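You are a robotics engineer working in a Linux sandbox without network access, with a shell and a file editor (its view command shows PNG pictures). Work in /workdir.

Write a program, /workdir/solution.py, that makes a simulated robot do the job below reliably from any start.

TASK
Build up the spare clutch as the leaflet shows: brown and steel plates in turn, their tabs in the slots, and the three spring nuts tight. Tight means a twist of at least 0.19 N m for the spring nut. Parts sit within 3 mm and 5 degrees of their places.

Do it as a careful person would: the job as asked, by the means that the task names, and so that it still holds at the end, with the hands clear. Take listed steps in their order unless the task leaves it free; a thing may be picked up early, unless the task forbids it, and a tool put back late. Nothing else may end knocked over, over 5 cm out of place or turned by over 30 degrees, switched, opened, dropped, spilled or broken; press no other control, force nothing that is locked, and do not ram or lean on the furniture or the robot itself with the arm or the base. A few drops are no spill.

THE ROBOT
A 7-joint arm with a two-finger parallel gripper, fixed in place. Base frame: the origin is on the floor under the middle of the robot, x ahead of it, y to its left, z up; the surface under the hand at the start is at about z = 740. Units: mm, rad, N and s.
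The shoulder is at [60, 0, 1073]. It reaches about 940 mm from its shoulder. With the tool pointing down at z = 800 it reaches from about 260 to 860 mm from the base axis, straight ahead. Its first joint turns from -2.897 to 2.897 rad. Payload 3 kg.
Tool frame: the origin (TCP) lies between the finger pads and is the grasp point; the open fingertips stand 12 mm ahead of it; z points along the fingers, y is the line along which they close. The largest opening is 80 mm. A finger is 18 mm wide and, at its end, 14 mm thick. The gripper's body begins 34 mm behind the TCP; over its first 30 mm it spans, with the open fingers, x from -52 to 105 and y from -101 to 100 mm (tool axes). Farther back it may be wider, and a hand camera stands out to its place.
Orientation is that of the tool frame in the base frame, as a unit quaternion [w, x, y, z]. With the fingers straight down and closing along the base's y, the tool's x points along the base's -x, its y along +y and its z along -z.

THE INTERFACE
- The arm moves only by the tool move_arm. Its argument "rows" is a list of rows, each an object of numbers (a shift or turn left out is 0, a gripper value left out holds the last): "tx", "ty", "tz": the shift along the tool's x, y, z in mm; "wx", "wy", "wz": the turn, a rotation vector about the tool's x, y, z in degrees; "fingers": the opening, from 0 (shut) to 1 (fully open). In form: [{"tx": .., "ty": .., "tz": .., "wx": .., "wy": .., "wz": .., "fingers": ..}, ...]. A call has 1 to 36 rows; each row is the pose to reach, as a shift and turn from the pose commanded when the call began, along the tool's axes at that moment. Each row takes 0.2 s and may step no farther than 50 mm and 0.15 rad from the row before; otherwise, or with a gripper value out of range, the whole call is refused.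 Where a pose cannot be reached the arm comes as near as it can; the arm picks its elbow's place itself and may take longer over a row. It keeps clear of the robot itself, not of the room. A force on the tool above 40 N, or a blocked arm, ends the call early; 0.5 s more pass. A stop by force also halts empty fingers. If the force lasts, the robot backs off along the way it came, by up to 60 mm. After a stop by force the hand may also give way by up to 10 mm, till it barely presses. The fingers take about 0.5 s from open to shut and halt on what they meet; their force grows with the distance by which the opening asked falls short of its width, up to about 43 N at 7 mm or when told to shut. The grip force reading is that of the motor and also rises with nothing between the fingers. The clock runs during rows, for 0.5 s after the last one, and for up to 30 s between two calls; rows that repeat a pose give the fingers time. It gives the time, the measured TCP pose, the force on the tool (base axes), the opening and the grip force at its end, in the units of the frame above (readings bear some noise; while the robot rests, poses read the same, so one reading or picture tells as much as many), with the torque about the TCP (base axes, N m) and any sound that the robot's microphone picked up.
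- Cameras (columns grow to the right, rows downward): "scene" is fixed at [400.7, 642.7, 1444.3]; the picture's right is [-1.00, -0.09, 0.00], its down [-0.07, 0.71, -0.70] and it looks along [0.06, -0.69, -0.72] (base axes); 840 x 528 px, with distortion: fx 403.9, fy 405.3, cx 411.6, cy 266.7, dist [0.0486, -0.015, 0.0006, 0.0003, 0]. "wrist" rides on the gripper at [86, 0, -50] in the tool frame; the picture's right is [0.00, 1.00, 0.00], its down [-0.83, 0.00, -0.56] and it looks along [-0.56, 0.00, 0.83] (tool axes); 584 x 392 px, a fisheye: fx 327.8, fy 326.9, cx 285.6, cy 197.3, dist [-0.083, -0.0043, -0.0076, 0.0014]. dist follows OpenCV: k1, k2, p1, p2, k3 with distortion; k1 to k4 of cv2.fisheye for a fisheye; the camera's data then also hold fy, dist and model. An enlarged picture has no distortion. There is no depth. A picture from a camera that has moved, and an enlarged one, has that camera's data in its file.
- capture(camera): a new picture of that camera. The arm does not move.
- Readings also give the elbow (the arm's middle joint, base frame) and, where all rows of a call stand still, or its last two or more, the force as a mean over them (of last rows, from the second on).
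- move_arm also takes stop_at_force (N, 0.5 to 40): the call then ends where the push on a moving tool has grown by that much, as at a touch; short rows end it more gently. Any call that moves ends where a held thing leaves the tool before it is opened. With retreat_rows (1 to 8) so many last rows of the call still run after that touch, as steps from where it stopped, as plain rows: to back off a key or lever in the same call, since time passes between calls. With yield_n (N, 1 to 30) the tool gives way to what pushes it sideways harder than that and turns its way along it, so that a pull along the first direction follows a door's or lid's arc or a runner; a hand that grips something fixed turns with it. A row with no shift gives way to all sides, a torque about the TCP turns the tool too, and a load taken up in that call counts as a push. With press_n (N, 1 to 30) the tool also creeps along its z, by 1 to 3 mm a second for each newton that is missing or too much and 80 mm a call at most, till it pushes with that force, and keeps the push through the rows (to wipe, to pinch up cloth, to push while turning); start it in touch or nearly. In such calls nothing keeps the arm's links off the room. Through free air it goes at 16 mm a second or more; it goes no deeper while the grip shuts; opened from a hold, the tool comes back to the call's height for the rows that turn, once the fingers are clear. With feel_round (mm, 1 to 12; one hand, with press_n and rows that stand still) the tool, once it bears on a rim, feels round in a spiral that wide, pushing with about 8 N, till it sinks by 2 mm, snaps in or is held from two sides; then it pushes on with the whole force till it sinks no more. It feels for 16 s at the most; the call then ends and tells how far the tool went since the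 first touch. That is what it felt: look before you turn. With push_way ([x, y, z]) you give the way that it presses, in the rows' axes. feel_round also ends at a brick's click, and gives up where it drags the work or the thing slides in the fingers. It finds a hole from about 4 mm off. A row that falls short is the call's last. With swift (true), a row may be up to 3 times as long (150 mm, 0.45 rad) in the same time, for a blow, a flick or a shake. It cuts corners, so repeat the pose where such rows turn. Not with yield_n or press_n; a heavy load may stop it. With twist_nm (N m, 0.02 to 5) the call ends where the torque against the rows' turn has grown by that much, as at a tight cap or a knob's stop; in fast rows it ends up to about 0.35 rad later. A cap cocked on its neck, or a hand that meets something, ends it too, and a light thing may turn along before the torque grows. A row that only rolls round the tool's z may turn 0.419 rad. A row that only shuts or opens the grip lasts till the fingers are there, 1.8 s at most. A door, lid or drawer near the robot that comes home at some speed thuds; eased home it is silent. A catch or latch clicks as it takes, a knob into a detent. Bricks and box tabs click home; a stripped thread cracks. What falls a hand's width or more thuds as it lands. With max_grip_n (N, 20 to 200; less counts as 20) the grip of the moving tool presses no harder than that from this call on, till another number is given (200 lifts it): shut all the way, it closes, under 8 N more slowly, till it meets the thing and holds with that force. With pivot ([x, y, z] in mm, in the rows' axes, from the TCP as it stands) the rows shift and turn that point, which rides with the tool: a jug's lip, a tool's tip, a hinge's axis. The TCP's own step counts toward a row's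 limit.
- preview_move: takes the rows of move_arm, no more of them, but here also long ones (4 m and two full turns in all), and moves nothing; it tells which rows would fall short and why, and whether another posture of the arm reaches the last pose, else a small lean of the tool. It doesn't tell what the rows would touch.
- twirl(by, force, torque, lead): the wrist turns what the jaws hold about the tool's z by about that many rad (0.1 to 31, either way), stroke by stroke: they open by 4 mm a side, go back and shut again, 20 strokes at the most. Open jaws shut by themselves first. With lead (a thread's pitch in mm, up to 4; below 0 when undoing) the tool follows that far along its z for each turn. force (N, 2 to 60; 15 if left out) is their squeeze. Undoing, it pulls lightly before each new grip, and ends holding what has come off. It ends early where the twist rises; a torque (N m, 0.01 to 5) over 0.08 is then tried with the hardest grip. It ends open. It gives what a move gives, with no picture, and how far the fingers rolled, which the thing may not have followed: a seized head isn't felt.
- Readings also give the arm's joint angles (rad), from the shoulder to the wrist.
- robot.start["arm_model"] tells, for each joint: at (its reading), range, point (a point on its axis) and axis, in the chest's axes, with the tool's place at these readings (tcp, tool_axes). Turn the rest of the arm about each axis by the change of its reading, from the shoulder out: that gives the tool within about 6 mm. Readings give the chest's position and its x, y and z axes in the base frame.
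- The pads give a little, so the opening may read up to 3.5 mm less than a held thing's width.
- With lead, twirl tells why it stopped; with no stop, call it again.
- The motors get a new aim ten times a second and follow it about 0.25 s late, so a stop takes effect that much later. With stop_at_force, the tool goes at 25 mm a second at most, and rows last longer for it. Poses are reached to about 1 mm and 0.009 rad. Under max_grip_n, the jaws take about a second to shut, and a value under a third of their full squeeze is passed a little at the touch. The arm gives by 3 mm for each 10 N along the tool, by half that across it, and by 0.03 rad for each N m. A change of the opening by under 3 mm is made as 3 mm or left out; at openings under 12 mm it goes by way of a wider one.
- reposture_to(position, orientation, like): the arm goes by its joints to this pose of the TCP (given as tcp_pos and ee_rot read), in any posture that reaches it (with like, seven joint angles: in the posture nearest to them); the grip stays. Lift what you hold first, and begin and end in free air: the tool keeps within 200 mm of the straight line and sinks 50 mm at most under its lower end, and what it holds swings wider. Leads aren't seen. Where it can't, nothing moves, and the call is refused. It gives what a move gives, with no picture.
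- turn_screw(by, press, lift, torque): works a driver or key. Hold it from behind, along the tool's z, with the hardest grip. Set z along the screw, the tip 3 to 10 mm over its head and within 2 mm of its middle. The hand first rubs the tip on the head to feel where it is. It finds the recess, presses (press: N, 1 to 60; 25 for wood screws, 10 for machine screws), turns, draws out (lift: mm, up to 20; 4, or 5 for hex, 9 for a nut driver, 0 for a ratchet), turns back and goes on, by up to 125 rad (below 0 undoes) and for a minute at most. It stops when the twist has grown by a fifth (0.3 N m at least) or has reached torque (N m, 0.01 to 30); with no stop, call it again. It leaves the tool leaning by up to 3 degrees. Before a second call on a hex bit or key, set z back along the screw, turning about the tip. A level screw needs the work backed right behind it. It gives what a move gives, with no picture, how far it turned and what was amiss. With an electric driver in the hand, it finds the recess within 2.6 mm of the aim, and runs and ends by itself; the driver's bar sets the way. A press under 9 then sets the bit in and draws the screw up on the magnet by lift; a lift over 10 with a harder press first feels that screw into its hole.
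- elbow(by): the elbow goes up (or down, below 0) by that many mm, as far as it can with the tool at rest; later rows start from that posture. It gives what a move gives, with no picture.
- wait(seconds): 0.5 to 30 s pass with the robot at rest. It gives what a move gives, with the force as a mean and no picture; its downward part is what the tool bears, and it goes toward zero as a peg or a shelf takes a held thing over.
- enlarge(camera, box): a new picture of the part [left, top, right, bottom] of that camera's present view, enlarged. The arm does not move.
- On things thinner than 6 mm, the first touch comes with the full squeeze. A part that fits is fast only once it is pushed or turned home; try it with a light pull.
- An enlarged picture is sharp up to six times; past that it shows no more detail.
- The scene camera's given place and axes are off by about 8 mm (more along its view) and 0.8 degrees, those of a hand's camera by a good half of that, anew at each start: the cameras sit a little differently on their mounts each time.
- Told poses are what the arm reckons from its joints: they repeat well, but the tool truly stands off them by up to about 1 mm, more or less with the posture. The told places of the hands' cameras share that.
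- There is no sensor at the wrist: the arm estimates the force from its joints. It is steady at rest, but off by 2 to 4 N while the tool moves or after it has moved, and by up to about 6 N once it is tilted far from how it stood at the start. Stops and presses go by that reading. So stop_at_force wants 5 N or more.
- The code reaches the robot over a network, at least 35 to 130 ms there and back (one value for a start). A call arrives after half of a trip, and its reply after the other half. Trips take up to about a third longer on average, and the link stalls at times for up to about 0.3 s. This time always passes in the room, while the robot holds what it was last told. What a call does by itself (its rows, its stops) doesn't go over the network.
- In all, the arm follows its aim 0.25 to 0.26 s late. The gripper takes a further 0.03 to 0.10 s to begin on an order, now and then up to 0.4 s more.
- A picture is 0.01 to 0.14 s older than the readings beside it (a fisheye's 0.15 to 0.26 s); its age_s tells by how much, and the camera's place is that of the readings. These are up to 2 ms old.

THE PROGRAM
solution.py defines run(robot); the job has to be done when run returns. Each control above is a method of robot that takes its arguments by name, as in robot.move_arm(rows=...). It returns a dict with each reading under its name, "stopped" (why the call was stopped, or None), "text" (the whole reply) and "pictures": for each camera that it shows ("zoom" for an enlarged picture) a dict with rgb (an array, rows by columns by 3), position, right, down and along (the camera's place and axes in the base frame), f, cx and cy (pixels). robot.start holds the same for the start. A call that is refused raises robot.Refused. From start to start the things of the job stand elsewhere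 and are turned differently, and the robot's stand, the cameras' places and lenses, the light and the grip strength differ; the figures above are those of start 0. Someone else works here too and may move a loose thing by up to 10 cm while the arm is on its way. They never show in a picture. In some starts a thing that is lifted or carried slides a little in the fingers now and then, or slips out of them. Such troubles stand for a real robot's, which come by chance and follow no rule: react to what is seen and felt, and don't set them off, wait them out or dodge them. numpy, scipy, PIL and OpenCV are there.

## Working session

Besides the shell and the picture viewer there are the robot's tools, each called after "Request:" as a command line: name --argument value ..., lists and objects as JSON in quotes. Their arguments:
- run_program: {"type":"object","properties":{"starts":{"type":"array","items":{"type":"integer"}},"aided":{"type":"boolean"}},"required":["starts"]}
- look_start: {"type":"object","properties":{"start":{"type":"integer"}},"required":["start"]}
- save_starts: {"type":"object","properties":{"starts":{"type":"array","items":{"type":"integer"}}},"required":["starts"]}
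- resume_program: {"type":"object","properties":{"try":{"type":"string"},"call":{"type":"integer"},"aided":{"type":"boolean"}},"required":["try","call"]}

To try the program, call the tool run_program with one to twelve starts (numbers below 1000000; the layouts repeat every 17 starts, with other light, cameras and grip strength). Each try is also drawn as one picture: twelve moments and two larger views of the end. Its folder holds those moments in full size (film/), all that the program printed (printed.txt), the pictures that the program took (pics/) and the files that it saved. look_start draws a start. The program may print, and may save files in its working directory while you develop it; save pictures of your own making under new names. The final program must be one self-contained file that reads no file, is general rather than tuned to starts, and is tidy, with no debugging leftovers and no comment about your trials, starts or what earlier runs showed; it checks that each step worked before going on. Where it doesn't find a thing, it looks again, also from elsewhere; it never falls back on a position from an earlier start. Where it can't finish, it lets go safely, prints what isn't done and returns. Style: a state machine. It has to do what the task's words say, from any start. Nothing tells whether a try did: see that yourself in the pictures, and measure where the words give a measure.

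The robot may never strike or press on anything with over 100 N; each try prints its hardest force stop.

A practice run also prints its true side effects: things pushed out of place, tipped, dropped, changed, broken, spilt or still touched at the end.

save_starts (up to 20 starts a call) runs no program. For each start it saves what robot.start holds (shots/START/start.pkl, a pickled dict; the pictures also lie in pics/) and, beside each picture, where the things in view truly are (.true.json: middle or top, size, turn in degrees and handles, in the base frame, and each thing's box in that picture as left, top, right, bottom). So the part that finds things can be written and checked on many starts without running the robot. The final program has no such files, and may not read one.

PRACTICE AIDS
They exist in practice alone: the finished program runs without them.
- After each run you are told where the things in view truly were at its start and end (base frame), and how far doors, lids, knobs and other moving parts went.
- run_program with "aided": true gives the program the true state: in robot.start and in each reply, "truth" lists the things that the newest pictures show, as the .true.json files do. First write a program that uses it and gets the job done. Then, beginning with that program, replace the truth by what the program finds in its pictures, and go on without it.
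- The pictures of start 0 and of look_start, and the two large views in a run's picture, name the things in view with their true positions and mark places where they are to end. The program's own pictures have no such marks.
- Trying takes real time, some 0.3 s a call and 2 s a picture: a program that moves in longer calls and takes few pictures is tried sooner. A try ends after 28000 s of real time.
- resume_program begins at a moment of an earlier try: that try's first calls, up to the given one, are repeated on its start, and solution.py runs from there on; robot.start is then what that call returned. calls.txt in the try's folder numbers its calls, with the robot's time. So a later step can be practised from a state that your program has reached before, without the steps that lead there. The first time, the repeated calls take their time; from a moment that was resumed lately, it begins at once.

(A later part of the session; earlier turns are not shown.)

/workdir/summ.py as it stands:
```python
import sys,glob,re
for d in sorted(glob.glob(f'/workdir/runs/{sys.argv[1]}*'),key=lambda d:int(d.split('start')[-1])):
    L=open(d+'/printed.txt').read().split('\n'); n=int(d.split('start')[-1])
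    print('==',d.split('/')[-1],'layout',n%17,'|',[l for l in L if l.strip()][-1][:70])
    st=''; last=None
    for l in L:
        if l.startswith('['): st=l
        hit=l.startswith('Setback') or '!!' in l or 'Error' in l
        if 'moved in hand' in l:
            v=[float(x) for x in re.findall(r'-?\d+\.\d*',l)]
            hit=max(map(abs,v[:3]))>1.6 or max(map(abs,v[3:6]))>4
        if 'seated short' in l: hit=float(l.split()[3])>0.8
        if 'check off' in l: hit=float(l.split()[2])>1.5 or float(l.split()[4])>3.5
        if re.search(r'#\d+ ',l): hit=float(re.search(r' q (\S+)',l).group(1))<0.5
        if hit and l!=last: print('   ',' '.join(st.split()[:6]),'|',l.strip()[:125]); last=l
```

```bash
cd /workdir; grep -v stock runs/021_start18/printed.txt | head -32 | cut -c1-170; python3 show.py 021_start33 4 400 49 v74-76; cp tmp/m.png tmp/m1.png; python3 summ.py 021 | grep -v "start18" | cut -c1-150 | awk '/^==/{n=0} n++<9' | grep -v "moved in hand" | head -70
```

```text
[0] calibrate step 0 call 0 t 0 cpu 1
calib [ 89.41  -2.84 -49.23] [0.3  0.13 0.07] [494.01 490.14 783.88] 132.85775183975935 [0.23 0.18 0.23 0.28]
[1] map step 0 call 12 t 24 cpu 5
map [338.87 592.09] [189.08 600.96 748.77] 0.7547437779261412 [645.27 214.82 748.95] 0.7558860108374712 [626.72 503.04 740.24] 0.7855833789273731
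[2] survey step 0 call 18 t 35 cpu 8
[4] inspect step 0 call 45 t 97 cpu 27
    #0 inspect pusher v24 q 0.52 [798.8 299.  748.1] tilt 88.9 yaw -69.3 err [0.2 0.1 0.3] tilt 90 yaw -71.0
[5] pick_to_park step 0 call 49 t 127 cpu 37
    #1 pregrasp pusher v25 q 0.77 [798.4 298.8 747.5] tilt 89.8 yaw -71.0 err [-0.2 -0.2 -0.3] tilt 90 yaw -71.0
   grip pusher gap 14.8 of 16.0 slant 120 tilt 31 short -0.1
[6] park step 0 call 56 t 155 cpu 37
    #2 held pusher v26 q 0.85 [341.3 408.5 776.9] tilt 73.6 yaw -122.0 err [ 0.1 -0.1 -0.6] tilt 74 yaw -166.0
      moved in hand [-0.96  0.15  0.63] [ 0.1 -0.9 -0.2] gap 14.8
[7] inspect step 0 call 62 t 172 cpu 37
    #3 inspect pusher v28 q 0.67 [341.7 408.7 747.8] tilt 90.2 yaw -34.5 err [ 0.2 -0.  -0.5] tilt 90 yaw 146.0
[8] pick_to_park step 0 call 66 t 180 cpu 41
    #4 pregrasp pusher v29 q 0.79 [342.1 408.8 747.8] tilt 90.3 yaw -34.4 err [ 0.6  0.1 -0.5] tilt 90 yaw 146.0
   grip pusher gap 14.8 of 16.0 slant 70 tilt 20 short 0.1
[9] park step 0 call 72 t 198 cpu 42
    #5 held pusher v30 q 0.87 [342.4 409.6 777.7] tilt 42.6 yaw -11.3 err [ 0.3 -0.  -2.5] tilt 50 yaw 116.0
      moved in hand [-1.24  0.24  1.01] [-0.1  7.1 -0.3] gap 14.8
[10] inspect step 0 call 78 t 210 cpu 42
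    #6 inspect pusher v32 q 0.81 [341.2 409.9 748.7] tilt 46.8 yaw -12.7 err [0.3 0.3 0.7] tilt 47 yaw 116.0
[11] pick_to_fit step 0 call 82 t 218 cpu 47
    #7 pregrasp pusher v33 q 0.86 [341.4 410.2 748.4] tilt 47.1 yaw -12.9 err [0.5 0.6 0.3] tilt 47 yaw 116.0
   grip pusher gap 14.4 of 16.0 slant 30 tilt 17 short 0.4
[12] fit step 0 call 88 t 237 cpu 47
      to seat: off 174.29 askew 112.85 drop 0.0 entry 7.5
   !! 89 move_arm stopped in row 7: the held thing left the tool; the commanded pose is now the measured one
Setback: the arm stopped on its way: stopped in row 7: the held thing left the tool; the commanded pose is now the measured one.
[13] recover step 0 call 89 t 238 cpu 47
   !! 91 move_arm heard: thud, thud
    [12] fit step 0 call 88 | !! 89 move_arm stopped in row 7: the held thing left the tool; the commanded pose is now the measured one
    [12] fit step 0 call 88 | Setback: the arm stopped on its way: stopped in row 7: the held thing left the tool; the commanded pose is now the measu
    [13] recover step 0 call 89 | !! 91 move_arm heard: thud, thud
    [22] rummage step 0 call 144 | #8 rummage pusher v62 q 0.34 [477.7 505.  825.5] tilt 48.4 yaw -9.6 err [-181.6  656.1  816.9] tilt 180 yaw -144.0
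    [27] inspect step 0 call 176 | #9 inspect pusher v76 q 0.47 [548.  293.  754.7] tilt 141.0 yaw -94.3 err [-108.4  447.1  749.6] tilt 180 yaw -144.
    [27] inspect step 0 call 176 | #10 inspect pusher v78 q 0.47 [554.  298.7 750.4] tilt 143.2 yaw -179.5 err [-105.4  451.2  745.7] tilt 180 yaw -14
    [27] inspect step 0 call 176 | #11 inspect pusher v80 q 0.48 [556.  296.1 754.2] tilt 146.4 yaw -179.4 err [-103.3  448.7  749.6] tilt 180 yaw -14
    [27] inspect step 0 call 176 | Setback: there is no way to take the pusher.
== 021_start22 layout 5 | The clutch is built and its three nuts are tight.
    [5] pick_to_park step 0 call 49 | #1 pregrasp pusher v25 q 0.05 [674.  438.9 748.1] tilt 90.0 yaw -53.8 err [-82.2  37.3   0.4] tilt 90 yaw -36.0
    [5] pick_to_park step 0 call 49 | Setback: the pusher has moved.
    [12] park step 0 call 71 | #4 held pusher v33 q 0.31 [694.1  54.7 779.5] tilt 79.5 yaw -79.5 err [0.4 0.5 1.3] tilt 66 yaw -101.0
    [13] inspect step 0 call 77 | #5 inspect pusher v35 q 0.43 [690.7  52.6 747.5] tilt 53.4 yaw -75.2 err [ 0.4  1.  -0.9] tilt 47 yaw -108.0
    [18] park step 0 call 103 | !! 104 move_arm stopped in row 21: the held thing left the tool; the commanded pose is now the measured one
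    [18] park step 0 call 103 | Setback: the arm stopped on its way: stopped in row 21: the held thing left the tool; the commanded pose is now the me
== 021_start24 layout 7 | The clutch is built and its three nuts are tight.
== 021_start25 layout 8 | Not done: 0 of 3 nuts are tight; still to be fitted: nut, nut, nut.
    [12] fit step 0 call 88 | seated short by 3.6 [-0.1 -1.5 -1.1] True
    [12] fit step 0 call 88 | Setback: the pusher caught on its way to its seat.
== 021_start26 layout 9 | Not done: 1 of 3 nuts are tight; still to be fitted: nut, nut.
    [48] pick_to_fit step 8 call 224 | #60 pregrasp spring v81 q 0.00 [483.2 248.7 758. ] tilt 1.0 yaw 0.0 err [-44.8  31.7  -0.3] tilt 0 yaw 105.0
    [48] pick_to_fit step 8 call 224 | Setback: the spring has moved.
== 021_start27 layout 10 | The clutch is built and its three nuts are tight.
    [22] check step 3 call 122 | #27 check brown plate v48 q 0.31 [539.7 325.8 788.8] tilt 1.3 yaw 136.0 err [ 0.7 -0.2  5.2] tilt 0 yaw -104.0
    [22] check step 3 call 122 | Setback: the brown plate is not in its seat.
    [64] fit step 10 call 287 | seated short by 1.4 [ 0.   2.  -0.1] True
    [92] fit step 12 call 483 | seated short by 4.0 [ 0.7  0.9 -0.7] True
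    [92] fit step 12 call 483 | Setback: the nut caught on its way to its seat.
    [94] fit step 12 call 494 | seated short by 3.9 [-0.1 -0.1  0.4] True
== 021_start28 layout 11 | The clutch is built and its three nuts are tight.
    [22] park step 3 call 119 | #24 held pressure plate v48 q 0.47 [530.9 162.4 784.2] tilt 2.4 yaw 107.2 err [0.7 0.1 0. ] tilt 3 yaw -77.0
    [31] fit step 4 call 154 | !! 155 move_arm stopped in row 7: the held thing left the tool; the commanded pose is now the measured one
    [31] fit step 4 call 154 | Setback: the arm stopped on its way: stopped in row 7: the held thing left the tool; the commanded pose is now the meas
    [40] fit step 4 call 183 | #38 held steel plate v69 q 0.37 [585.2 -43.3 828.9] tilt 1.9 yaw -38.5 err [ 0.9  2.7 -3.3] tilt 7 yaw -158.0
    [40] fit step 4 call 183 | Setback: the steel plate is not to be made out in the fingers.
== 021_start30 layout 13 | Not done: 0 of 3 nuts are tight; still to be fitted: nut, nut, nut.
    [6] fit step 0 call 56 | seated short by 5.2 [ 1.4 -1.1  0.9] True
    [6] fit step 0 call 56 | Setback: the pusher caught on its way to its seat.
== 021_start31 layout 14 | The clutch is built and its three nuts are tight.
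== 021_start32 layout 15 | Not done: 0 of 3 nuts are tight; still to be fitted: nut, nut, nut.
    [35] pick_to_fit step 6 call 170 | Setback: the fingers met something on their way to the pressure plate.
    [42] fit step 6 call 197 | #49 basket basket v73 q 0.47 [608.3 389.  783.8] tilt 0.0 yaw 128.0 err [ 0.3  1.  -0.2] tilt 0 yaw -52.0
    [42] fit step 6 call 197 | Setback: the basket is not where it was.
    [43] recover step 6 call 199 | Setback: the basket is not to be seen.
```

View /workdir/tmp/m1.png

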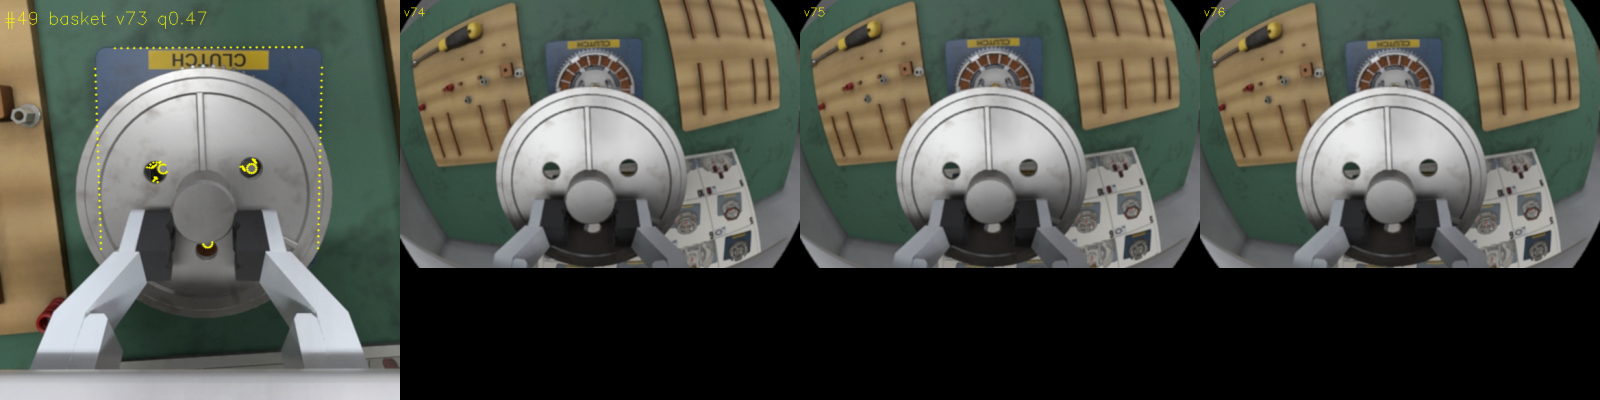

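```bash
cd /workdir; ls; ls runs | head -40 | tr '\n' ' '; grep -n "screw" runs/021_start27/printed.txt | tail -5; ls tmp | grep -i leaf
```

```text
ba.py
build.py
dev.py
ed.py
exp
fitdev.py
geo.py
lib_dev.py
mk.py
mont.py
parts_dev.py
pfit.py
pics
runs
shots
show.py
solution.py
src
start0
summ.py
t1.py
t10.py
t11.py
t12.py
t13.py
t14.py
t15.py
t16.py
t17.py
t2.py
t3.py
t4.py
t5.py
t6.py
t7.py
t8.py
t9.py
tmp
truth.py
002_start0 003_start8 004_start0 005_start0 006_start0 007_start0 007_start4 008_start0 009_start0 010_start0 011_start0 012_start0 013_start0 014_start0 015_start0 015_start1 015_start2 015_start3 015_start4 015_start5 015_start6 015_start7 015_start8 016_start8 017_start0 017_start1 017_start2 017_start3 017_start4 017_start5 017_start6 017_start7 018_start10 018_start11 018_start12 018_start13 018_start14 018_start15 018_start16 018_start9 323:[88] screw step 12 call 459 t 1018 cpu 101
379:[99] screw step 13 call 515 t 1109 cpu 106
387:[101] screw step 13 call 536 t 1161 cpu 106
395:[103] screw step 13 call 557 t 1214 cpu 107
407:[105] screw step 13 call 573 t 1246 cpu 108
leaf.png
```

```bash
cd /workdir && wc -l src/*.py && cat src/85_nuts.py && cat mk.py build.py
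```

```text
    96 src/10_geometry.py
   136 src/20_arm.py
   337 src/30_shapes.py
   281 src/40_vision.py
    47 src/45_calib.py
   100 src/50_layout.py
    85 src/52_parts.py
   105 src/55_terrain.py
    64 src/57_find.py
    89 src/60_bench.py
   145 src/65_setup.py
   244 src/70_plan.py
   244 src/80_hands.py
    77 src/85_nuts.py
   226 src/90_job.py
    61 src/95_dev.py
  2337 total
# ----------------------------------------------------------------------------------------------
# Screwing the nuts down
# ----------------------------------------------------------------------------------------------

STROKE = 240.0          # a multiple of 60 degrees, so that the pads meet flats again
NUT_OPENING = 18.0
SEATED_TWIST, MOST_TWIST = 0.3, 0.55


def stud_frame(bench, index):
    return bench.basket.frame @ pose(STUDS[index])


def sight_nut(bench, index):
    """Looks at a nut on its stud from just above. Gives its height over the basket's floor, and the
    heading of one of its corners."""
    foot = stud_frame(bench, index)
    above = raised(pose(foot[:3, 3], hand_rotation(bench.bearing(foot[:3, 3]) + YAW_MIDDLE)), STUD_TOP + 42)
    bench.travel(above, NUT_OPENING)
    sight_basket(bench)
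    foot = stud_frame(bench, index)
    view = bench.eye.zoom(foot[:3, 3] + 43 * UP, 20)
    frames = [foot @ pose(height * UP, turn(z=spin)) for height in np.arange(34.0, 47.0) for spin in range(0, 60, 6)]
    cover = within([bench.basket])
    fits = [refine(NUT, [view], frame, (0.2, 0.2, 2, 0.5, 0.5, 5), (0.7, 0.5, 0.3, 0.2), cover)
            for _, frame in search(NUT, view, frames, 0.4, 0.4, 4)]
    frame, quality = max(fits, key=lambda fit: fit[1])
    debug('nut', [view], [(NUT, frame)], quality, cover)  # DEV
    print('      nut at', (inverse(foot) @ frame)[:3, 3].round(2), 'yaw %.1f' % wrap(heading(frame[:, 0]), 60))  # DEV
    if quality < 0.4:
        raise Setback("the nut is not to be made out on its stud")
    return frame[2, 3] - foot[2, 3], heading(frame[:, 0])


def grip_nut(bench, index, height, corner, lead):
    """Takes the nut by two flats, with the wrist this far round from the middle of its range."""
    arm, foot = bench.arm, stud_frame(bench, index)[:3, 3]
    yaw = bench.bearing(foot) + YAW_MIDDLE + lead
    tool = pose(foot + (height + FLANGE_TOP + 1.8 + FINGERTIP) * UP, hand_rotation(yaw + wrap(corner - yaw, 60)))
    arm.go(raised(tool, 14), NUT_OPENING)
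    arm.feel(tool, TOUCH)
    if arm.position[2] > tool[2, 3] + 2.5:
        raise Setback("the fingers met something on their way to the nut")
    shut_on_nut(arm)


def shut_on_nut(arm):
    arm.fingers(0, max_grip_n=HARD_GRIP)
    if not -2.0 < arm.gap - HEX_FLATS < 2.5:
        raise Setback("the fingers missed the nut")


def run_down(arm, strokes):
    """Turns the gripped nut stroke by stroke, till the twist rises."""
    for stroke in range(strokes):
        if stroke:
            arm.fingers(NUT_OPENING)
            arm.roll(-STROKE, 22.0)
            shut_on_nut(arm)
        done = arm.roll(STROKE, 16.0, twist_nm=SEATED_TWIST)
        print('      stroke', done, arm.gap, arm.force, arm.position, arm.reply['torque'], 'yaw %.1f' % arm.kinematics.split(arm.pose)[0])  # DEV
        if not done:
            return


def tighten(arm):
    """Turns the gripped nut on till it stands against the hardest grip: then its corners force the
    fingers apart, which takes well over the twist that is asked. Tells whether that came about."""
    shut = arm.gap
    for _ in range(8):
        done = arm.roll(18.0, 3.0, twist_nm=MOST_TWIST)
        print('      tighten', done, arm.gap, arm.force, arm.reply['torque'], arm.reply['grasp_force'], 'yaw %.1f' % arm.kinematics.split(arm.pose)[0])  # DEV
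        if not done or arm.gap > shut + 0.45:
            return True
    return False


# python3 mk.py [RUN STATE [to]] [+extra.py] : dev build, resuming at a logged state
import sys,pickle,base64,glob,build
a=[x for x in sys.argv[1:] if x[0]!='+']; src=build.source()
if a:
    d=sorted(glob.glob(f'runs/{a[0]}*'))[-1]; L=pickle.load(open(d+'/log.pkl','rb')); st=L['states'][int(a[1])]
    src+='import base64\nRESUME = pickle.loads(base64.b64decode(%r))\n'%base64.b64encode(pickle.dumps(dict(state=st,start=L['start'],to=a[2] if len(a)>2 else None))).decode()
    print('resume',d.split('/')[-1],'call',st['call'],st['state'])
for x in sys.argv[1:]:
    if x[0]=='+': src+='\n'+open(x[1:]).read()
open('solution.py','w').write(src); compile(src,'solution.py','exec'); print(src.count('\n'),'lines')
import sys,glob,re
def source(upto='99'):
    return ''.join(open(f).read() for f in sorted(glob.glob('/workdir/src/*.py')) if f.split('/')[-1][:2]<=upto)
def load(upto='99'):
    import types
    m=types.ModuleType('sol'); sys.modules['sol']=m; src=source(upto); open('/workdir/tmp/sol_src.py','w').write(src)
    exec(compile(src,'/workdir/tmp/sol_src.py','exec'),m.__dict__); return m
def final():
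    src=''.join(l for l in source('94').splitlines(True) if not l.rstrip().endswith('# DEV'))
    return src.replace('        Job(robot).run()','    Job(robot).run()').rstrip()+'\n'
if __name__=='__main__':
    if sys.argv[1:]==['final']: src=final()
    else:
        src=source(sys.argv[1] if len(sys.argv)>1 else '99')
        for f in sys.argv[2:]: src+='\n\n'+open(f).read()
    open('/workdir/solution.py','w').write(src); compile(src,'solution.py','exec'); print(len(src.split('\n')),'lines')
```

```bash
cd /workdir && cat src/80_hands.py
```

```text
# ----------------------------------------------------------------------------------------------
# Handling the parts
# ----------------------------------------------------------------------------------------------

HARD_GRIP, SOFT_GRIP = 200, 20
TOUCH = 7.0             # the force that counts as a touch, N


class Lost(Setback):
    """A loose part is not where it was thought to be."""


class BasketLost(Setback):
    """The basket is not where it was thought to be."""


def misfit(shape, a, b):
    """How far apart two poses of a shape are, in mm and in degrees, turns that don't matter left out."""
    angle = angle_between(a[:3, 2], b[:3, 2])
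    if shape in RINGS or shape is COVER:
        angle = max(angle, abs(wrap(heading((inverse(a) @ b)[:3, 0]), GRIP_SYMMETRY[shape])))
    return np.linalg.norm(a[:3, 3] - b[:3, 3]), angle


def inspect(bench, part):
    """Looks closely at a loose part from two sides, and gives it with the pose at which it lies."""
    shape, terrain, frame = part.shape, bench.terrain(part), part.frame
    radius, distance, slant = (26, 150, 28) if is_small(shape) else (78, 200, 20)
    for _ in range(3):
        aim, views = frame[:3, 3], []
        ground = np.r_[aim[:2], min(aim[2], terrain.height(aim + polar(LOOKS[shape].radii[0], 45)))]
        for _ in range(2):
            views.append(bench.look(aim, radius, distance, slant, avoid=[view.eye for view in views], target=part))
        frame, quality = identify(shape, views, ground, 14, terrain.buries, frame)
        debug('inspect', views, [(shape, frame)], quality, terrain.buries)  # DEV
        if quality < LEAST_QUALITY:
            break
        if math.dist(frame[:3, 3], aim) < 9:
            return Thing(shape, frame)
    raise Lost("the %s is not where it was" % shape.name)


def squared(hold):
    """A part's pose in the tool's frame, once the pads have centred it and set its axis square."""
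    axis = hold[:3, 2]
    endwise = abs(axis[1]) > 0.7
    rotation = turn_onto(axis, unit(axis * (not endwise, endwise, not endwise))) @ hold[:3, :3]
    return pose(hold[:3, 3] * (1, endwise, 1), rotation)


def pick(bench, part, grip, tool):
    """Takes the part, after a last look from just above it."""
    arm, shape, terrain = bench.arm, part.shape, bench.terrain(part)
    bench.travel(raised(tool, 35), grip.opening)
    view = bench.eye.zoom(part.position, shape.radius + 12)
    frame, quality = refine(shape, [view], part.frame, (1, 1, 0.5, 1, 1, 1), cover=terrain.buries)
    debug('pregrasp', [view], [(shape, frame)], quality, terrain.buries)  # DEV
    if quality < 0.8 * LEAST_QUALITY or misfit(shape, frame, part.frame)[0] > 3:
        raise Lost("the %s has moved" % shape.name)
    tool = shifted(tool, frame[:3, 3] - part.position)
    part_frame = pose(frame[:3, 3], part.frame[:3, :3])
    arm.go(raised(tool, 22))
    flush = shape in RINGS and apply(grip.tool, FINGERTIP * UP)[2] > 0
    arm.feel(raised(tool, -3.0 * flush), TOUCH)
    if arm.position[2] > tool[2, 3] + 2.5:
        raise Lost("the fingers met something on their way to the %s" % shape.name)
    arm.fingers(0, max_grip_n=SOFT_GRIP if shape is SPRING else HARD_GRIP)
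    print('   grip', shape.name, 'gap', arm.gap, 'of', grip.width, 'slant', round(grip.slant), 'tilt', round(angle_between(tool[:3, 2], -UP)), 'short', round(arm.position[2] - tool[2, 3], 1))  # DEV
    if not -3.5 < arm.gap - grip.width < 2.0:
        arm.fingers(grip.opening)
        raise Lost("the fingers missed the %s" % shape.name)
    bench.loose.remove(part)
    hold = inverse(arm.pose) @ part_frame
    bench.held, bench.held_width = Thing(shape, squared(hold) if is_small(shape) else hold), grip.width
    lift_off(bench, 30)
    if not holds(bench):
        raise Setback("the %s did not come with the fingers" % shape.name)


def lift_off(bench, height):
    bench.arm.go(raised(bench.arm.pose, height), stride=15.0)


def holds(bench):
    return bench.held is not None and bench.arm.gap > bench.held_width - 4.0


def sight_held(bench):
    """Measures how the part lies in the fingers. Gives the picture."""
    arm, shape = bench.arm, bench.held.shape
    if not holds(bench):
        raise Setback("the %s slipped out of the fingers" % shape.name)
    expected, axes, cover = arm.pose @ bench.held.frame, arm.pose[:3, :3], within([bench.basket])
    view = bench.eye.zoom(expected[:3, 3], shape.radius + 14)
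    if len(visible_edges(shape, expected, view, cover)[0]) < 0.6 * len(visible_edges(shape, expected, view)[0]):
        return view
    # The pads keep a small part square, and a spring's outline does not tell how it has swung between them.
    slack = (2, 1, 2, 0.1, 0.1, 0.1) if shape is SPRING else (2, 1, 2, 1, 6, 1) if is_small(shape) else (2, 1, 2, 3, 6, 3)
    frame, quality = refine(shape, [view], expected, slack, cover=cover, axes=axes)
    if quality < 0.65:
        pad = arm.pose @ pose(6 * UP)
        frames = [pad @ pose((0, 0, slide), turn(y=swing)) @ inverse(pad) @ expected for slide in (0, -4, 4, 8)
                  for swing in ((0,) if shape is SPRING else (0, -8, 8, -16, 16, -26, 26, -38, 38))]
        for _, guess in search(shape, view, frames, 12, 0.4 if is_small(shape) else 0.8, 6):
            guess, merit = refine(shape, [view], guess, slack, cover=cover, axes=axes)
            aside = axes[:, 1] @ (guess - expected)[:3, 3]
            if merit > quality + 0.05 and abs(aside) < (2.0 if is_small(shape) else 15.0):
                frame, quality = guess, merit
    debug('held', [view], [(shape, frame)], quality, cover)  # DEV
    print('      moved in hand', np.round(axes.T @ (frame - expected)[:3, 3], 2), np.round(axes.T @ turn_vector(frame @ inverse(expected)), 1), 'gap', arm.gap)  # DEV
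    if quality < LEAST_QUALITY:
        raise Setback("the %s is not to be made out in the fingers" % shape.name)
    # One picture tells a small part's distance poorly: unless it has slid, what was known of that stands.
    ray, shift = unit(expected[:3, 3] - view.eye), (frame - expected)[:3, 3]
    if is_small(shape) and np.linalg.norm(np.cross(ray, shift)) < 0.7 and abs(ray @ shift) < 2.0:
        frame = shifted(frame, -(ray @ shift) * ray)
    bench.held = Thing(shape, inverse(arm.pose) @ frame)
    return view


def sight_basket(bench, view=None, *hiding):
    """Measures where the basket stands, as seen from where the hand is now. Gives the picture."""
    view = view or bench.eye.zoom(apply(bench.basket.frame, 18 * UP), 66)
    held = [Thing(bench.held.shape, view.tool @ bench.held.frame)] if bench.held else []
    cover = within(bench.fitted + held + list(hiding))
    known = raised(bench.basket.frame, bench.table.height + BASKET_FLOOR - bench.basket.position[2])
    fits = [refine(BASKET, [view], frame, (2, 2, 1, 0.1, 0.1, 1), spreads, cover)
            for frame, spreads in ((bench.basket.frame, (0.7, 0.5, 0.3, 0.2)), (known, (1.5, 1.0, 0.7, 0.5, 0.3, 0.2)))]
    if max(quality for _, quality in fits) < 0.58:
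        frames = [known @ pose(rotation=turn(z=yaw)) for yaw in range(-12, 13, 3)]
        fits.append(locate(BASKET, [view], frames, 20, 1.0, (3, 3, 1, 0.1, 0.1, 2), 3, cover))
    frame, quality = max(fits, key=lambda fit: fit[1])
    debug('basket', [view], [(BASKET, frame)], quality, cover)  # DEV
    if quality < 0.5:
        raise BasketLost("the basket is not where it was")
    bench.put_basket(pose(frame[:3, 3], turn(z=heading(frame[:, 0]))))
    return view


def let_go(bench):
    """Opens the fingers and draws them straight up."""
    bench.arm.fingers(bench.arm.gap + RELEASE + 1)
    bench.held = None
    lift_off(bench, 45)


def bring_to_seat(bench, step):
    """Puts the held part on its seat. Tells whether that can be done as it lies in the fingers."""
    arm, shape = bench.arm, step.shape
    entry = bench.terrain().lift(apply(bench.basket.frame @ step.frame, shape.skin), 4) + 2.5
    hover = STUD_TOP + (25 if shape in (SPRING, NUT) else 6) - step.skin()[:, 2].min()
    for attempt in range(7):
        _, plan = plan_seating(bench, step, bench.held.frame, bench.held_width, arm.pose if attempt else None)
        if plan is None:
            return False
        tool, drop = plan
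        ready = raised(tool, max(entry, drop))
        off = np.linalg.norm(apply(ready, bench.held.position) - apply(arm.pose, bench.held.position))
        askew = np.linalg.norm(turn_vector(ready @ inverse(arm.pose)))
        print('      to seat: off %.2f askew %.2f drop %.1f entry %.1f' % (off, askew, drop, entry))  # DEV
        if attempt == 0 or askew > 8:
            bench.travel(raised(tool, hover))
            view = sight_held(bench)
            sight_basket(bench, None if is_small(shape) else view)
        elif off < 1.0 and askew < (3.0 if is_small(shape) else 1.0):
            break
        else:
            arm.go(ready, stride=8.0)
            sight_held(bench)
    else:
        raise Setback("the %s does not stay still in the fingers" % shape.name)
    arm.go(ready, stride=8.0)
    if entry > drop:
        arm.feel(raised(tool, drop - 1.0), TOUCH)
        short = arm.position[2] - raised(tool, drop)[2, 3]
        print('      seated short by %.1f' % short, arm.force, arm.reply['stopped'] is not None)  # DEV
        # A spring that is well over its stud finds the rest of the way by itself.
        if short > (20.0 if shape is SPRING else 2.5):
            raise Setback("the %s caught on its way to its seat" % shape.name)
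    let_go(bench)
    return True


def check_seated(bench, step):
    """Looks into the basket. Gives the part as it lies at its seat, or None if it doesn't."""
    shape, seat = step.shape, bench.basket.frame @ step.frame
    bench.travel(bench.viewpoint(seat[:3, 3], 170, 20, heading(-bench.arm.pose[:3, 0])))
    view = sight_basket(bench, None, Thing(shape, seat))
    seat = bench.basket.frame @ step.frame
    if is_small(shape):
        view = bench.eye.zoom(seat[:3, 3], 24)
    cover = within([bench.basket] + bench.fitted[6:])
    frames = [seat @ pose(rotation=turn(z=spin)) for spin in (range(0, 60, 6) if shape is NUT else (0,))]
    frame = pose(seat[:3, 3], search(shape, view, frames, 2, 0.4)[0][1][:3, :3])
    frame, quality = best_fit(shape, [view], [refine(shape, [view], frame, (1, 1, 1, 2, 2, 2), cover=cover)], cover)
    debug('check', [view], [(shape, frame)], quality, cover)  # DEV
    print('      check off %.2f askew %.2f' % misfit(shape, seat, frame), (inverse(seat) @ frame)[:3, 3].round(2))  # DEV
    return as_fitted(bench, step, frame) if quality > LEAST_QUALITY else None


def as_fitted(bench, step, frame):
    """The step's part, if at this pose it lies in its seat; else None."""
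    seat = bench.basket.frame @ step.frame
    off, askew = misfit(step.shape, seat, frame)
    return Thing(step.shape, frame if step.shape is NUT else seat) if off < 2.8 and askew < 5 else None


def rummage(bench, shape, phantoms):
    """Looks from three sides for a part that has fallen on the basket. Gives it, or None."""
    radius, distance = (85, 190) if is_small(shape) else (140, 260)
    views = []
    for _ in range(3):
        views.append(bench.look(bench.basket.position + 10 * UP, radius, distance, 18, avoid=[view.eye for view in views]))
    return find_in_basket(shape, views, [bench.basket] + bench.fitted, bench.terrain(), phantoms)


def park(bench):
    """Lays the held part on a free spot. Gives it as it is expected to lie there."""
    arm = bench.arm
    bench.travel(raised(plan_parking(bench), 30))
    with contextlib.suppress(Setback):
        sight_held(bench)
    if not holds(bench):
        raise Setback("the %s slipped out of the fingers" % bench.held.shape.name)
    tool = plan_parking(bench)
    bench.travel(raised(tool, 12))
    arm.feel(raised(tool, 0.5), TOUCH)
    part = Thing(bench.held.shape, arm.pose @ bench.held.frame)
    bench.loose.append(part)
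    let_go(bench)
    return part


def nudge(bench, part, first, last):
    """Pushes the part along with the shut fingers. Gives it as it is expected to lie then."""
    arm = bench.arm
    bench.travel(raised(first, 25), 0.0)
    if not arm.feel(first, TOUCH) or arm.position[2] < first[2, 3] + 2.5:
        arm.feel(last, TOUCH)
    push = (arm.position - first[:3, 3]) * (1, 1, 0)
    lift_off(bench, 40)
    return Thing(part.shape, shifted(part.frame, push))
```

```bash
cd /workdir && cat src/90_job.py src/95_dev.py
```

```text
# ----------------------------------------------------------------------------------------------
# The job, as a state machine: each state is a method that gives the next state
# ----------------------------------------------------------------------------------------------

MOST_SETBACKS = 8       # in any one step of the leaflet
MOST_TRIES = 14         # picks or rounds of screwing in any one step


class Job:
    def __init__(self, robot):
        self.bench = Bench(robot)
        self.part = None                # the loose part that is being dealt with
        self.plan = None                # the grip on it and the tool's pose for that
        self.tight = 0                  # how many nuts are tight
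        self.places = []                # lists of points still to be searched for a missing part
        self.lost = []                  # parts that were not where they were thought to be
        self.setback, self.failed = None, None
        self.counts = collections.Counter()

    @property
    def step(self):
        return STEPS[len(self.bench.fitted)]

    def count(self, what):
        """Counts an event of the present step, and tells how often it has happened."""
        key = what, len(self.bench.fitted), self.tight
        self.counts[key] += 1
        return self.counts[key]

    def run(self):
        state = self.calibrate
        state = resume(self, state)  # DEV
        while state is not None:
            trace(self, state)  # DEV
            try:
                inject(self, state)  # DEV
                state = state()
            except (Setback, self.bench.robot.Refused) as setback:
                print("Setback: %s." % setback)
                if state == self.give_up:
                    return
                if state != self.recover:
                    self.setback, self.failed = setback, state
                state = self.recover if self.count("setback") <= MOST_SETBACKS else self.give_up

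    def calibrate(self):
        calibrate_eye(self.bench, first_sight(self.bench))
        return self.map

    def map(self):
        map_bench(self.bench)
        return self.survey

    def survey(self):
        """Looks over both boards and round them for all loose things."""
        bench = self.bench
        plates = look_over(bench, lattice(bench, bench.plate_board.position, (-75, 75)))
        springs = look_over(bench, lattice(bench, bench.spring_board.position, (-175, 0, 175)))
        bench.plate_board, bench.spring_board = (
            Thing(board.shape, refine(board.shape, views, board.frame, (3, 3, 1, 0.1, 0.1, 1), (3, 2, 1.5, 1, 0.7, 0.5))[0])
            for board, views in ((bench.plate_board, plates), (bench.spring_board, springs)))
        bench.loose = []
        take_stock(bench, plates + springs, self.phantoms())
        return self.choose

    def phantoms(self):
        """What was twice taken for a part at the same place, and was none."""
        return [a for a, b in itertools.combinations(self.lost, 2) if np.linalg.norm(a.position - b.position) < 8]

    def rummage(self):
        """Looks in and on the basket for what is missing."""
        bench = self.bench
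        for shape in set(missing(bench)) - {DRIVER}:
            part = rummage(bench, shape, self.phantoms())
            if part and shape is self.step.shape and as_fitted(bench, self.step, part.frame) and self.count("found") < 3:
                self.places = []
                return self.check
            bench.loose += [part] * bool(part)
        return self.search

    def search(self):
        """Looks at the next of the places where a missing part may be."""
        if not self.places or not set(missing(self.bench)) - {DRIVER}:
            self.places = []
            return self.choose
        take_stock(self.bench, look_over(self.bench, self.places.pop(0)), self.phantoms())
        return self.search

    def widen_search(self):
        """Tries in turn the boards, and the basket with the whole table."""
        bench = self.bench
        attempt = self.count("search")
        if attempt > 4:
            return self.give_up
        if attempt % 2:
            return self.survey
        rows = [[apply(bench.table.frame, (x, y, 0)) for x in np.arange(80 - bench.table.half[0], 150, 150)]
                for y in np.arange(90 - bench.table.half[1], bench.table.half[1], 165)]
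        self.places = [a + b[::-1] for a, b in zip(rows[::2], rows[1::2] + [[]])]
        return self.rummage

    def choose(self):
        bench = self.bench
        if sum(part.shape is NUT for part in bench.fitted) > self.tight:
            return self.screw
        if len(bench.fitted) == len(STEPS):
            return self.finish
        parts = [part for part in bench.loose if part.shape is self.step.shape]
        if not parts:
            return self.widen_search
        self.part = min(parts, key=lambda part: flat_distance(part.position, bench.basket.position))
        return self.inspect

    def inspect(self):
        bench = self.bench
        if self.count("try") > MOST_TRIES:
            return self.give_up
        part = inspect(bench, self.part)
        bench.loose[bench.loose.index(self.part)] = self.part = part
        others = [other for other in bench.loose if other is not part and other.shape is not DRIVER]
        for other in others:
            if lies_on(other, part):
                self.part = other
                return self.inspect
        self.plan = plan_to_fit(bench, part, self.step) if part.shape is self.step.shape else None
        if self.plan:
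            return self.pick_to_fit
        self.plan = plan_to_lay(bench, part, tilt_of(part.frame) - 25) or plan_to_lay(bench, part)
        if self.plan:
            return self.pick_to_park
        self.plan = plan_nudge(bench, part)
        if self.plan:
            return self.nudge
        raise Setback("there is no way to take the %s" % part.shape.name)

    def nudge(self):
        index = self.bench.loose.index(self.part)
        self.bench.loose[index] = self.part = nudge(self.bench, self.part, *self.plan)
        return self.inspect

    def pick_to_fit(self):
        pick(self.bench, self.part, *self.plan)
        return self.fit

    def pick_to_park(self):
        pick(self.bench, self.part, *self.plan)
        return self.park

    def park(self):
        self.part = park(self.bench)
        return self.inspect if self.part.shape is self.step.shape else self.choose

    def fit(self):
        return self.check if bring_to_seat(self.bench, self.step) else self.park

    def check(self):
        part = check_seated(self.bench, self.step)
        if part is None:
            raise Setback("the %s is not in its seat" % self.step.shape.name)
        self.bench.fitted.append(part)
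        return self.choose

    def screw(self):
        bench, arm = self.bench, self.bench.arm
        if self.count("try") > MOST_TRIES:
            return self.give_up
        height, corner = sight_nut(bench, self.tight)
        seated = height < NUT_SEAT + 0.8
        grip_nut(bench, self.tight, height, corner, 60 if seated else STROKE / 2)
        if not seated:
            run_down(arm, 4)
        elif tighten(arm):
            self.tight += 1
        arm.fingers(NUT_OPENING)
        lift_off(bench, 20)
        return self.choose

    def recover(self):
        """Gets the hand clear after a setback, and decides where to take up the work."""
        bench, arm = self.bench, self.bench.arm
        arm.wait()
        if self.failed in (self.calibrate, self.map):
            return self.failed
        if self.failed == self.screw:
            arm.fingers(NUT_OPENING)
        dropped = bench.held is not None and not holds(bench)
        if dropped:
            where, bench.held = apply(arm.pose, bench.held.position), None
        lift_off(bench, max(5.0, bench.table.height + BASKET_FLOOR + STUD_TOP + 30 - arm.position[2]))
        if isinstance(self.setback, BasketLost):
            find_basket_again(bench)
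        if bench.held is not None:
            return self.fit if self.failed in (self.pick_to_fit, self.fit) and self.count("refit") < 4 else self.park
        if isinstance(self.setback, Lost):
            bench.loose.remove(self.part)
            self.lost.append(self.part)
            where = self.part.position
        elif self.failed == self.check:
            where = bench.basket.position
        elif not dropped:
            return self.choose
        self.places = [lattice(bench, where, (-45, 45)), lattice(bench, where, (-150, 0, 150))]
        return self.rummage if flat_distance(where, bench.basket.position) < 110 else self.search

    def finish(self):
        lift_off(self.bench, 120)
        print("The clutch is built and its three nuts are tight.")

    def give_up(self):
        bench = self.bench
        left = [step.shape.name for step in STEPS[len(bench.fitted):]]
        print("Not done: %d of 3 nuts are tight; still to be fitted: %s." % (self.tight, ", ".join(left) or "nothing"))
        with contextlib.suppress(Setback, bench.robot.Refused):
            if holds(bench):
                park(bench)
        if holds(bench):
            bench.arm.feel(raised(bench.arm.pose, bench.table.height - bench.arm.position[2]), TOUCH, 4.0)
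        let_go(bench)


def run(robot):
    robot = Dev(robot)  # DEV
    try:  # DEV
        Job(robot).run()
    finally:  # DEV
        robot.save()  # DEV


import pickle, time, os
np.set_printoptions(precision=2, suppress=True, linewidth=200)
VERBOSE = False
RESUME = None
INJECT = None
LOG = dict(views=[], states=[], fits=[], calls=[])
_view_of = Eye.view_of
def view_of(self, picture):
    v = _view_of(self, picture); v.number = len(LOG['views'])
    LOG['views'].append(dict(lens=v.lens, camera=v.camera, tool=v.tool, gap=v.gap, cast=v.cast, call=Dev.calls, truth=Dev.truth,
                             jpg=cv2.imencode('.jpg', np.asarray(picture['rgb'])[..., ::-1], [cv2.IMWRITE_JPEG_QUALITY, 97, cv2.IMWRITE_JPEG_SAMPLING_FACTOR, cv2.IMWRITE_JPEG_SAMPLING_FACTOR_444])[1]))
    return v
Eye.view_of = view_of
class Dev:
    calls = 0; truth = None; now = 0
    def __init__(s, robot):
        s._r = robot; s.start = robot.start; s.Refused = robot.Refused
        if RESUME: s.start = dict(RESUME['start'], pictures={'wrist': dict(rgb=np.zeros((2, 2, 3)), position=(0, 0, 0), right=(1, 0, 0), down=(0, 1, 0), along=(0, 0, 1))})
    def __getattr__(s, n):
        f = getattr(s._r, n)
        def g(**kw):
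            r = f(**kw); Dev.calls += 1; Dev.now = r.get('time', Dev.now)
            if r.get('pictures'): Dev.truth = r.get('truth')
            LOG['calls'].append((n, kw, {k: v for k, v in r.items() if k not in ('pictures',)}))
            for l in r['text'].split('\n'):
                if any(w in l for w in ('sound', 'heard', 'thud', 'click', 'crack', 'left the tool', 'fell short')): print('   !!', Dev.calls, n, l[:200])
            return r
        return g
    def save(s):
        LOG['start'] = {k: v for k, v in s.start.items() if k != 'pictures'}
        pickle.dump(LOG, open('log.pkl', 'wb'))
TRUE_NAME = {'pusher': 'pusher', 'spring': 'red', 'nut': 'spring nut', 'pressure plate': 'pressure', 'brown plate': 'brown', 'steel plate': 'steel', 'basket': 'basket'}
def debug(tag, views, items, quality, cover=None):
    shape, frame = items[0]; text = ''
    truth = LOG['views'][views[-1].number]['truth']
    if truth:
        mid = apply(frame, sum(shape.bounds) / 2 if shape is not BASKET else (0, 0, 1))
        c = [t for t in truth if TRUE_NAME[shape.name] in t['name'] and 'board' not in t['name']]
        if c:
            t = min(c, key=lambda t: np.linalg.norm(mid - t['centre'])); text = 'err %s tilt %s yaw %s' % ((mid - t['centre']).round(1), t['tilt'], t['yaw'])
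    LOG['fits'].append((tag, [v.number for v in views], shape.name, frame, quality, [visible_edges(shape, frame, v, cover)[0].astype(np.float32) for v in views]))
    print('    #%d %s %s v%d q %.2f %s tilt %.1f yaw %.1f %s' % (len(LOG['fits']) - 1, tag, shape.name, views[-1].number, quality, frame[:3, 3].round(1), tilt_of(frame), heading(frame[:, 0]), text))
def trace(job, state):
    b = job.bench; pack = lambda t: None if t is None else (t.shape.name, t.frame)
    LOG['states'].append(dict(state=state.__name__, call=Dev.calls, views=len(LOG['views']), mount=b.eye.mount, cast=b.eye.cast, lens=b.eye.lens, size=b.eye.size, table=b.table and (b.table.frame, b.table.half),
        fixed=[pack(t) for t in (b.basket, b.leaflet, b.plate_board, b.spring_board)], loose=[pack(t) for t in b.loose], fitted=[pack(t) for t in b.fitted], held=pack(b.held), held_width=b.held_width, part=pack(job.part), tight=job.tight, reply={k: v for k, v in b.arm.reply.items() if k != 'pictures'}))
    if state.__name__ != 'choose': print('[%d] %s step %d call %d t %.0f cpu %.0f' % (len(LOG['states']) - 1, state.__name__, len(b.fitted), Dev.calls, Dev.now, time.process_time()))
def inject(job, state):
    if INJECT: INJECT(job, state)
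def resume(job, state):
    if RESUME is None: return state
    st, b = RESUME['state'], job.bench
    shapes = {x.name: x for x in list(LOOKS) + [BASKET, LEAFLET, PLATE_BOARD, SPRING_BOARD]}; un = lambda t: t and Thing(shapes[t[0]], t[1])
    b.eye.mount, b.eye.cast, b.eye.lens, b.eye.size = st['mount'], st['cast'], st['lens'], st['size']
    b.table = Table(*st['table']); b.basket, b.leaflet, b.plate_board, b.spring_board = map(un, st['fixed'])
    b.loose, b.fitted, b.held, b.held_width = list(map(un, st['loose'])), list(map(un, st['fitted'])), un(st['held']), st['held_width']
    job.part = st['part'] and next((t for t in b.loose if np.allclose(t.frame, st['part'][1])), un(st['part'])); job.tight = st['tight']
    Dev.calls = st['call']; b.arm.wait()
    return getattr(job, RESUME.get('to') or st['state'])
```

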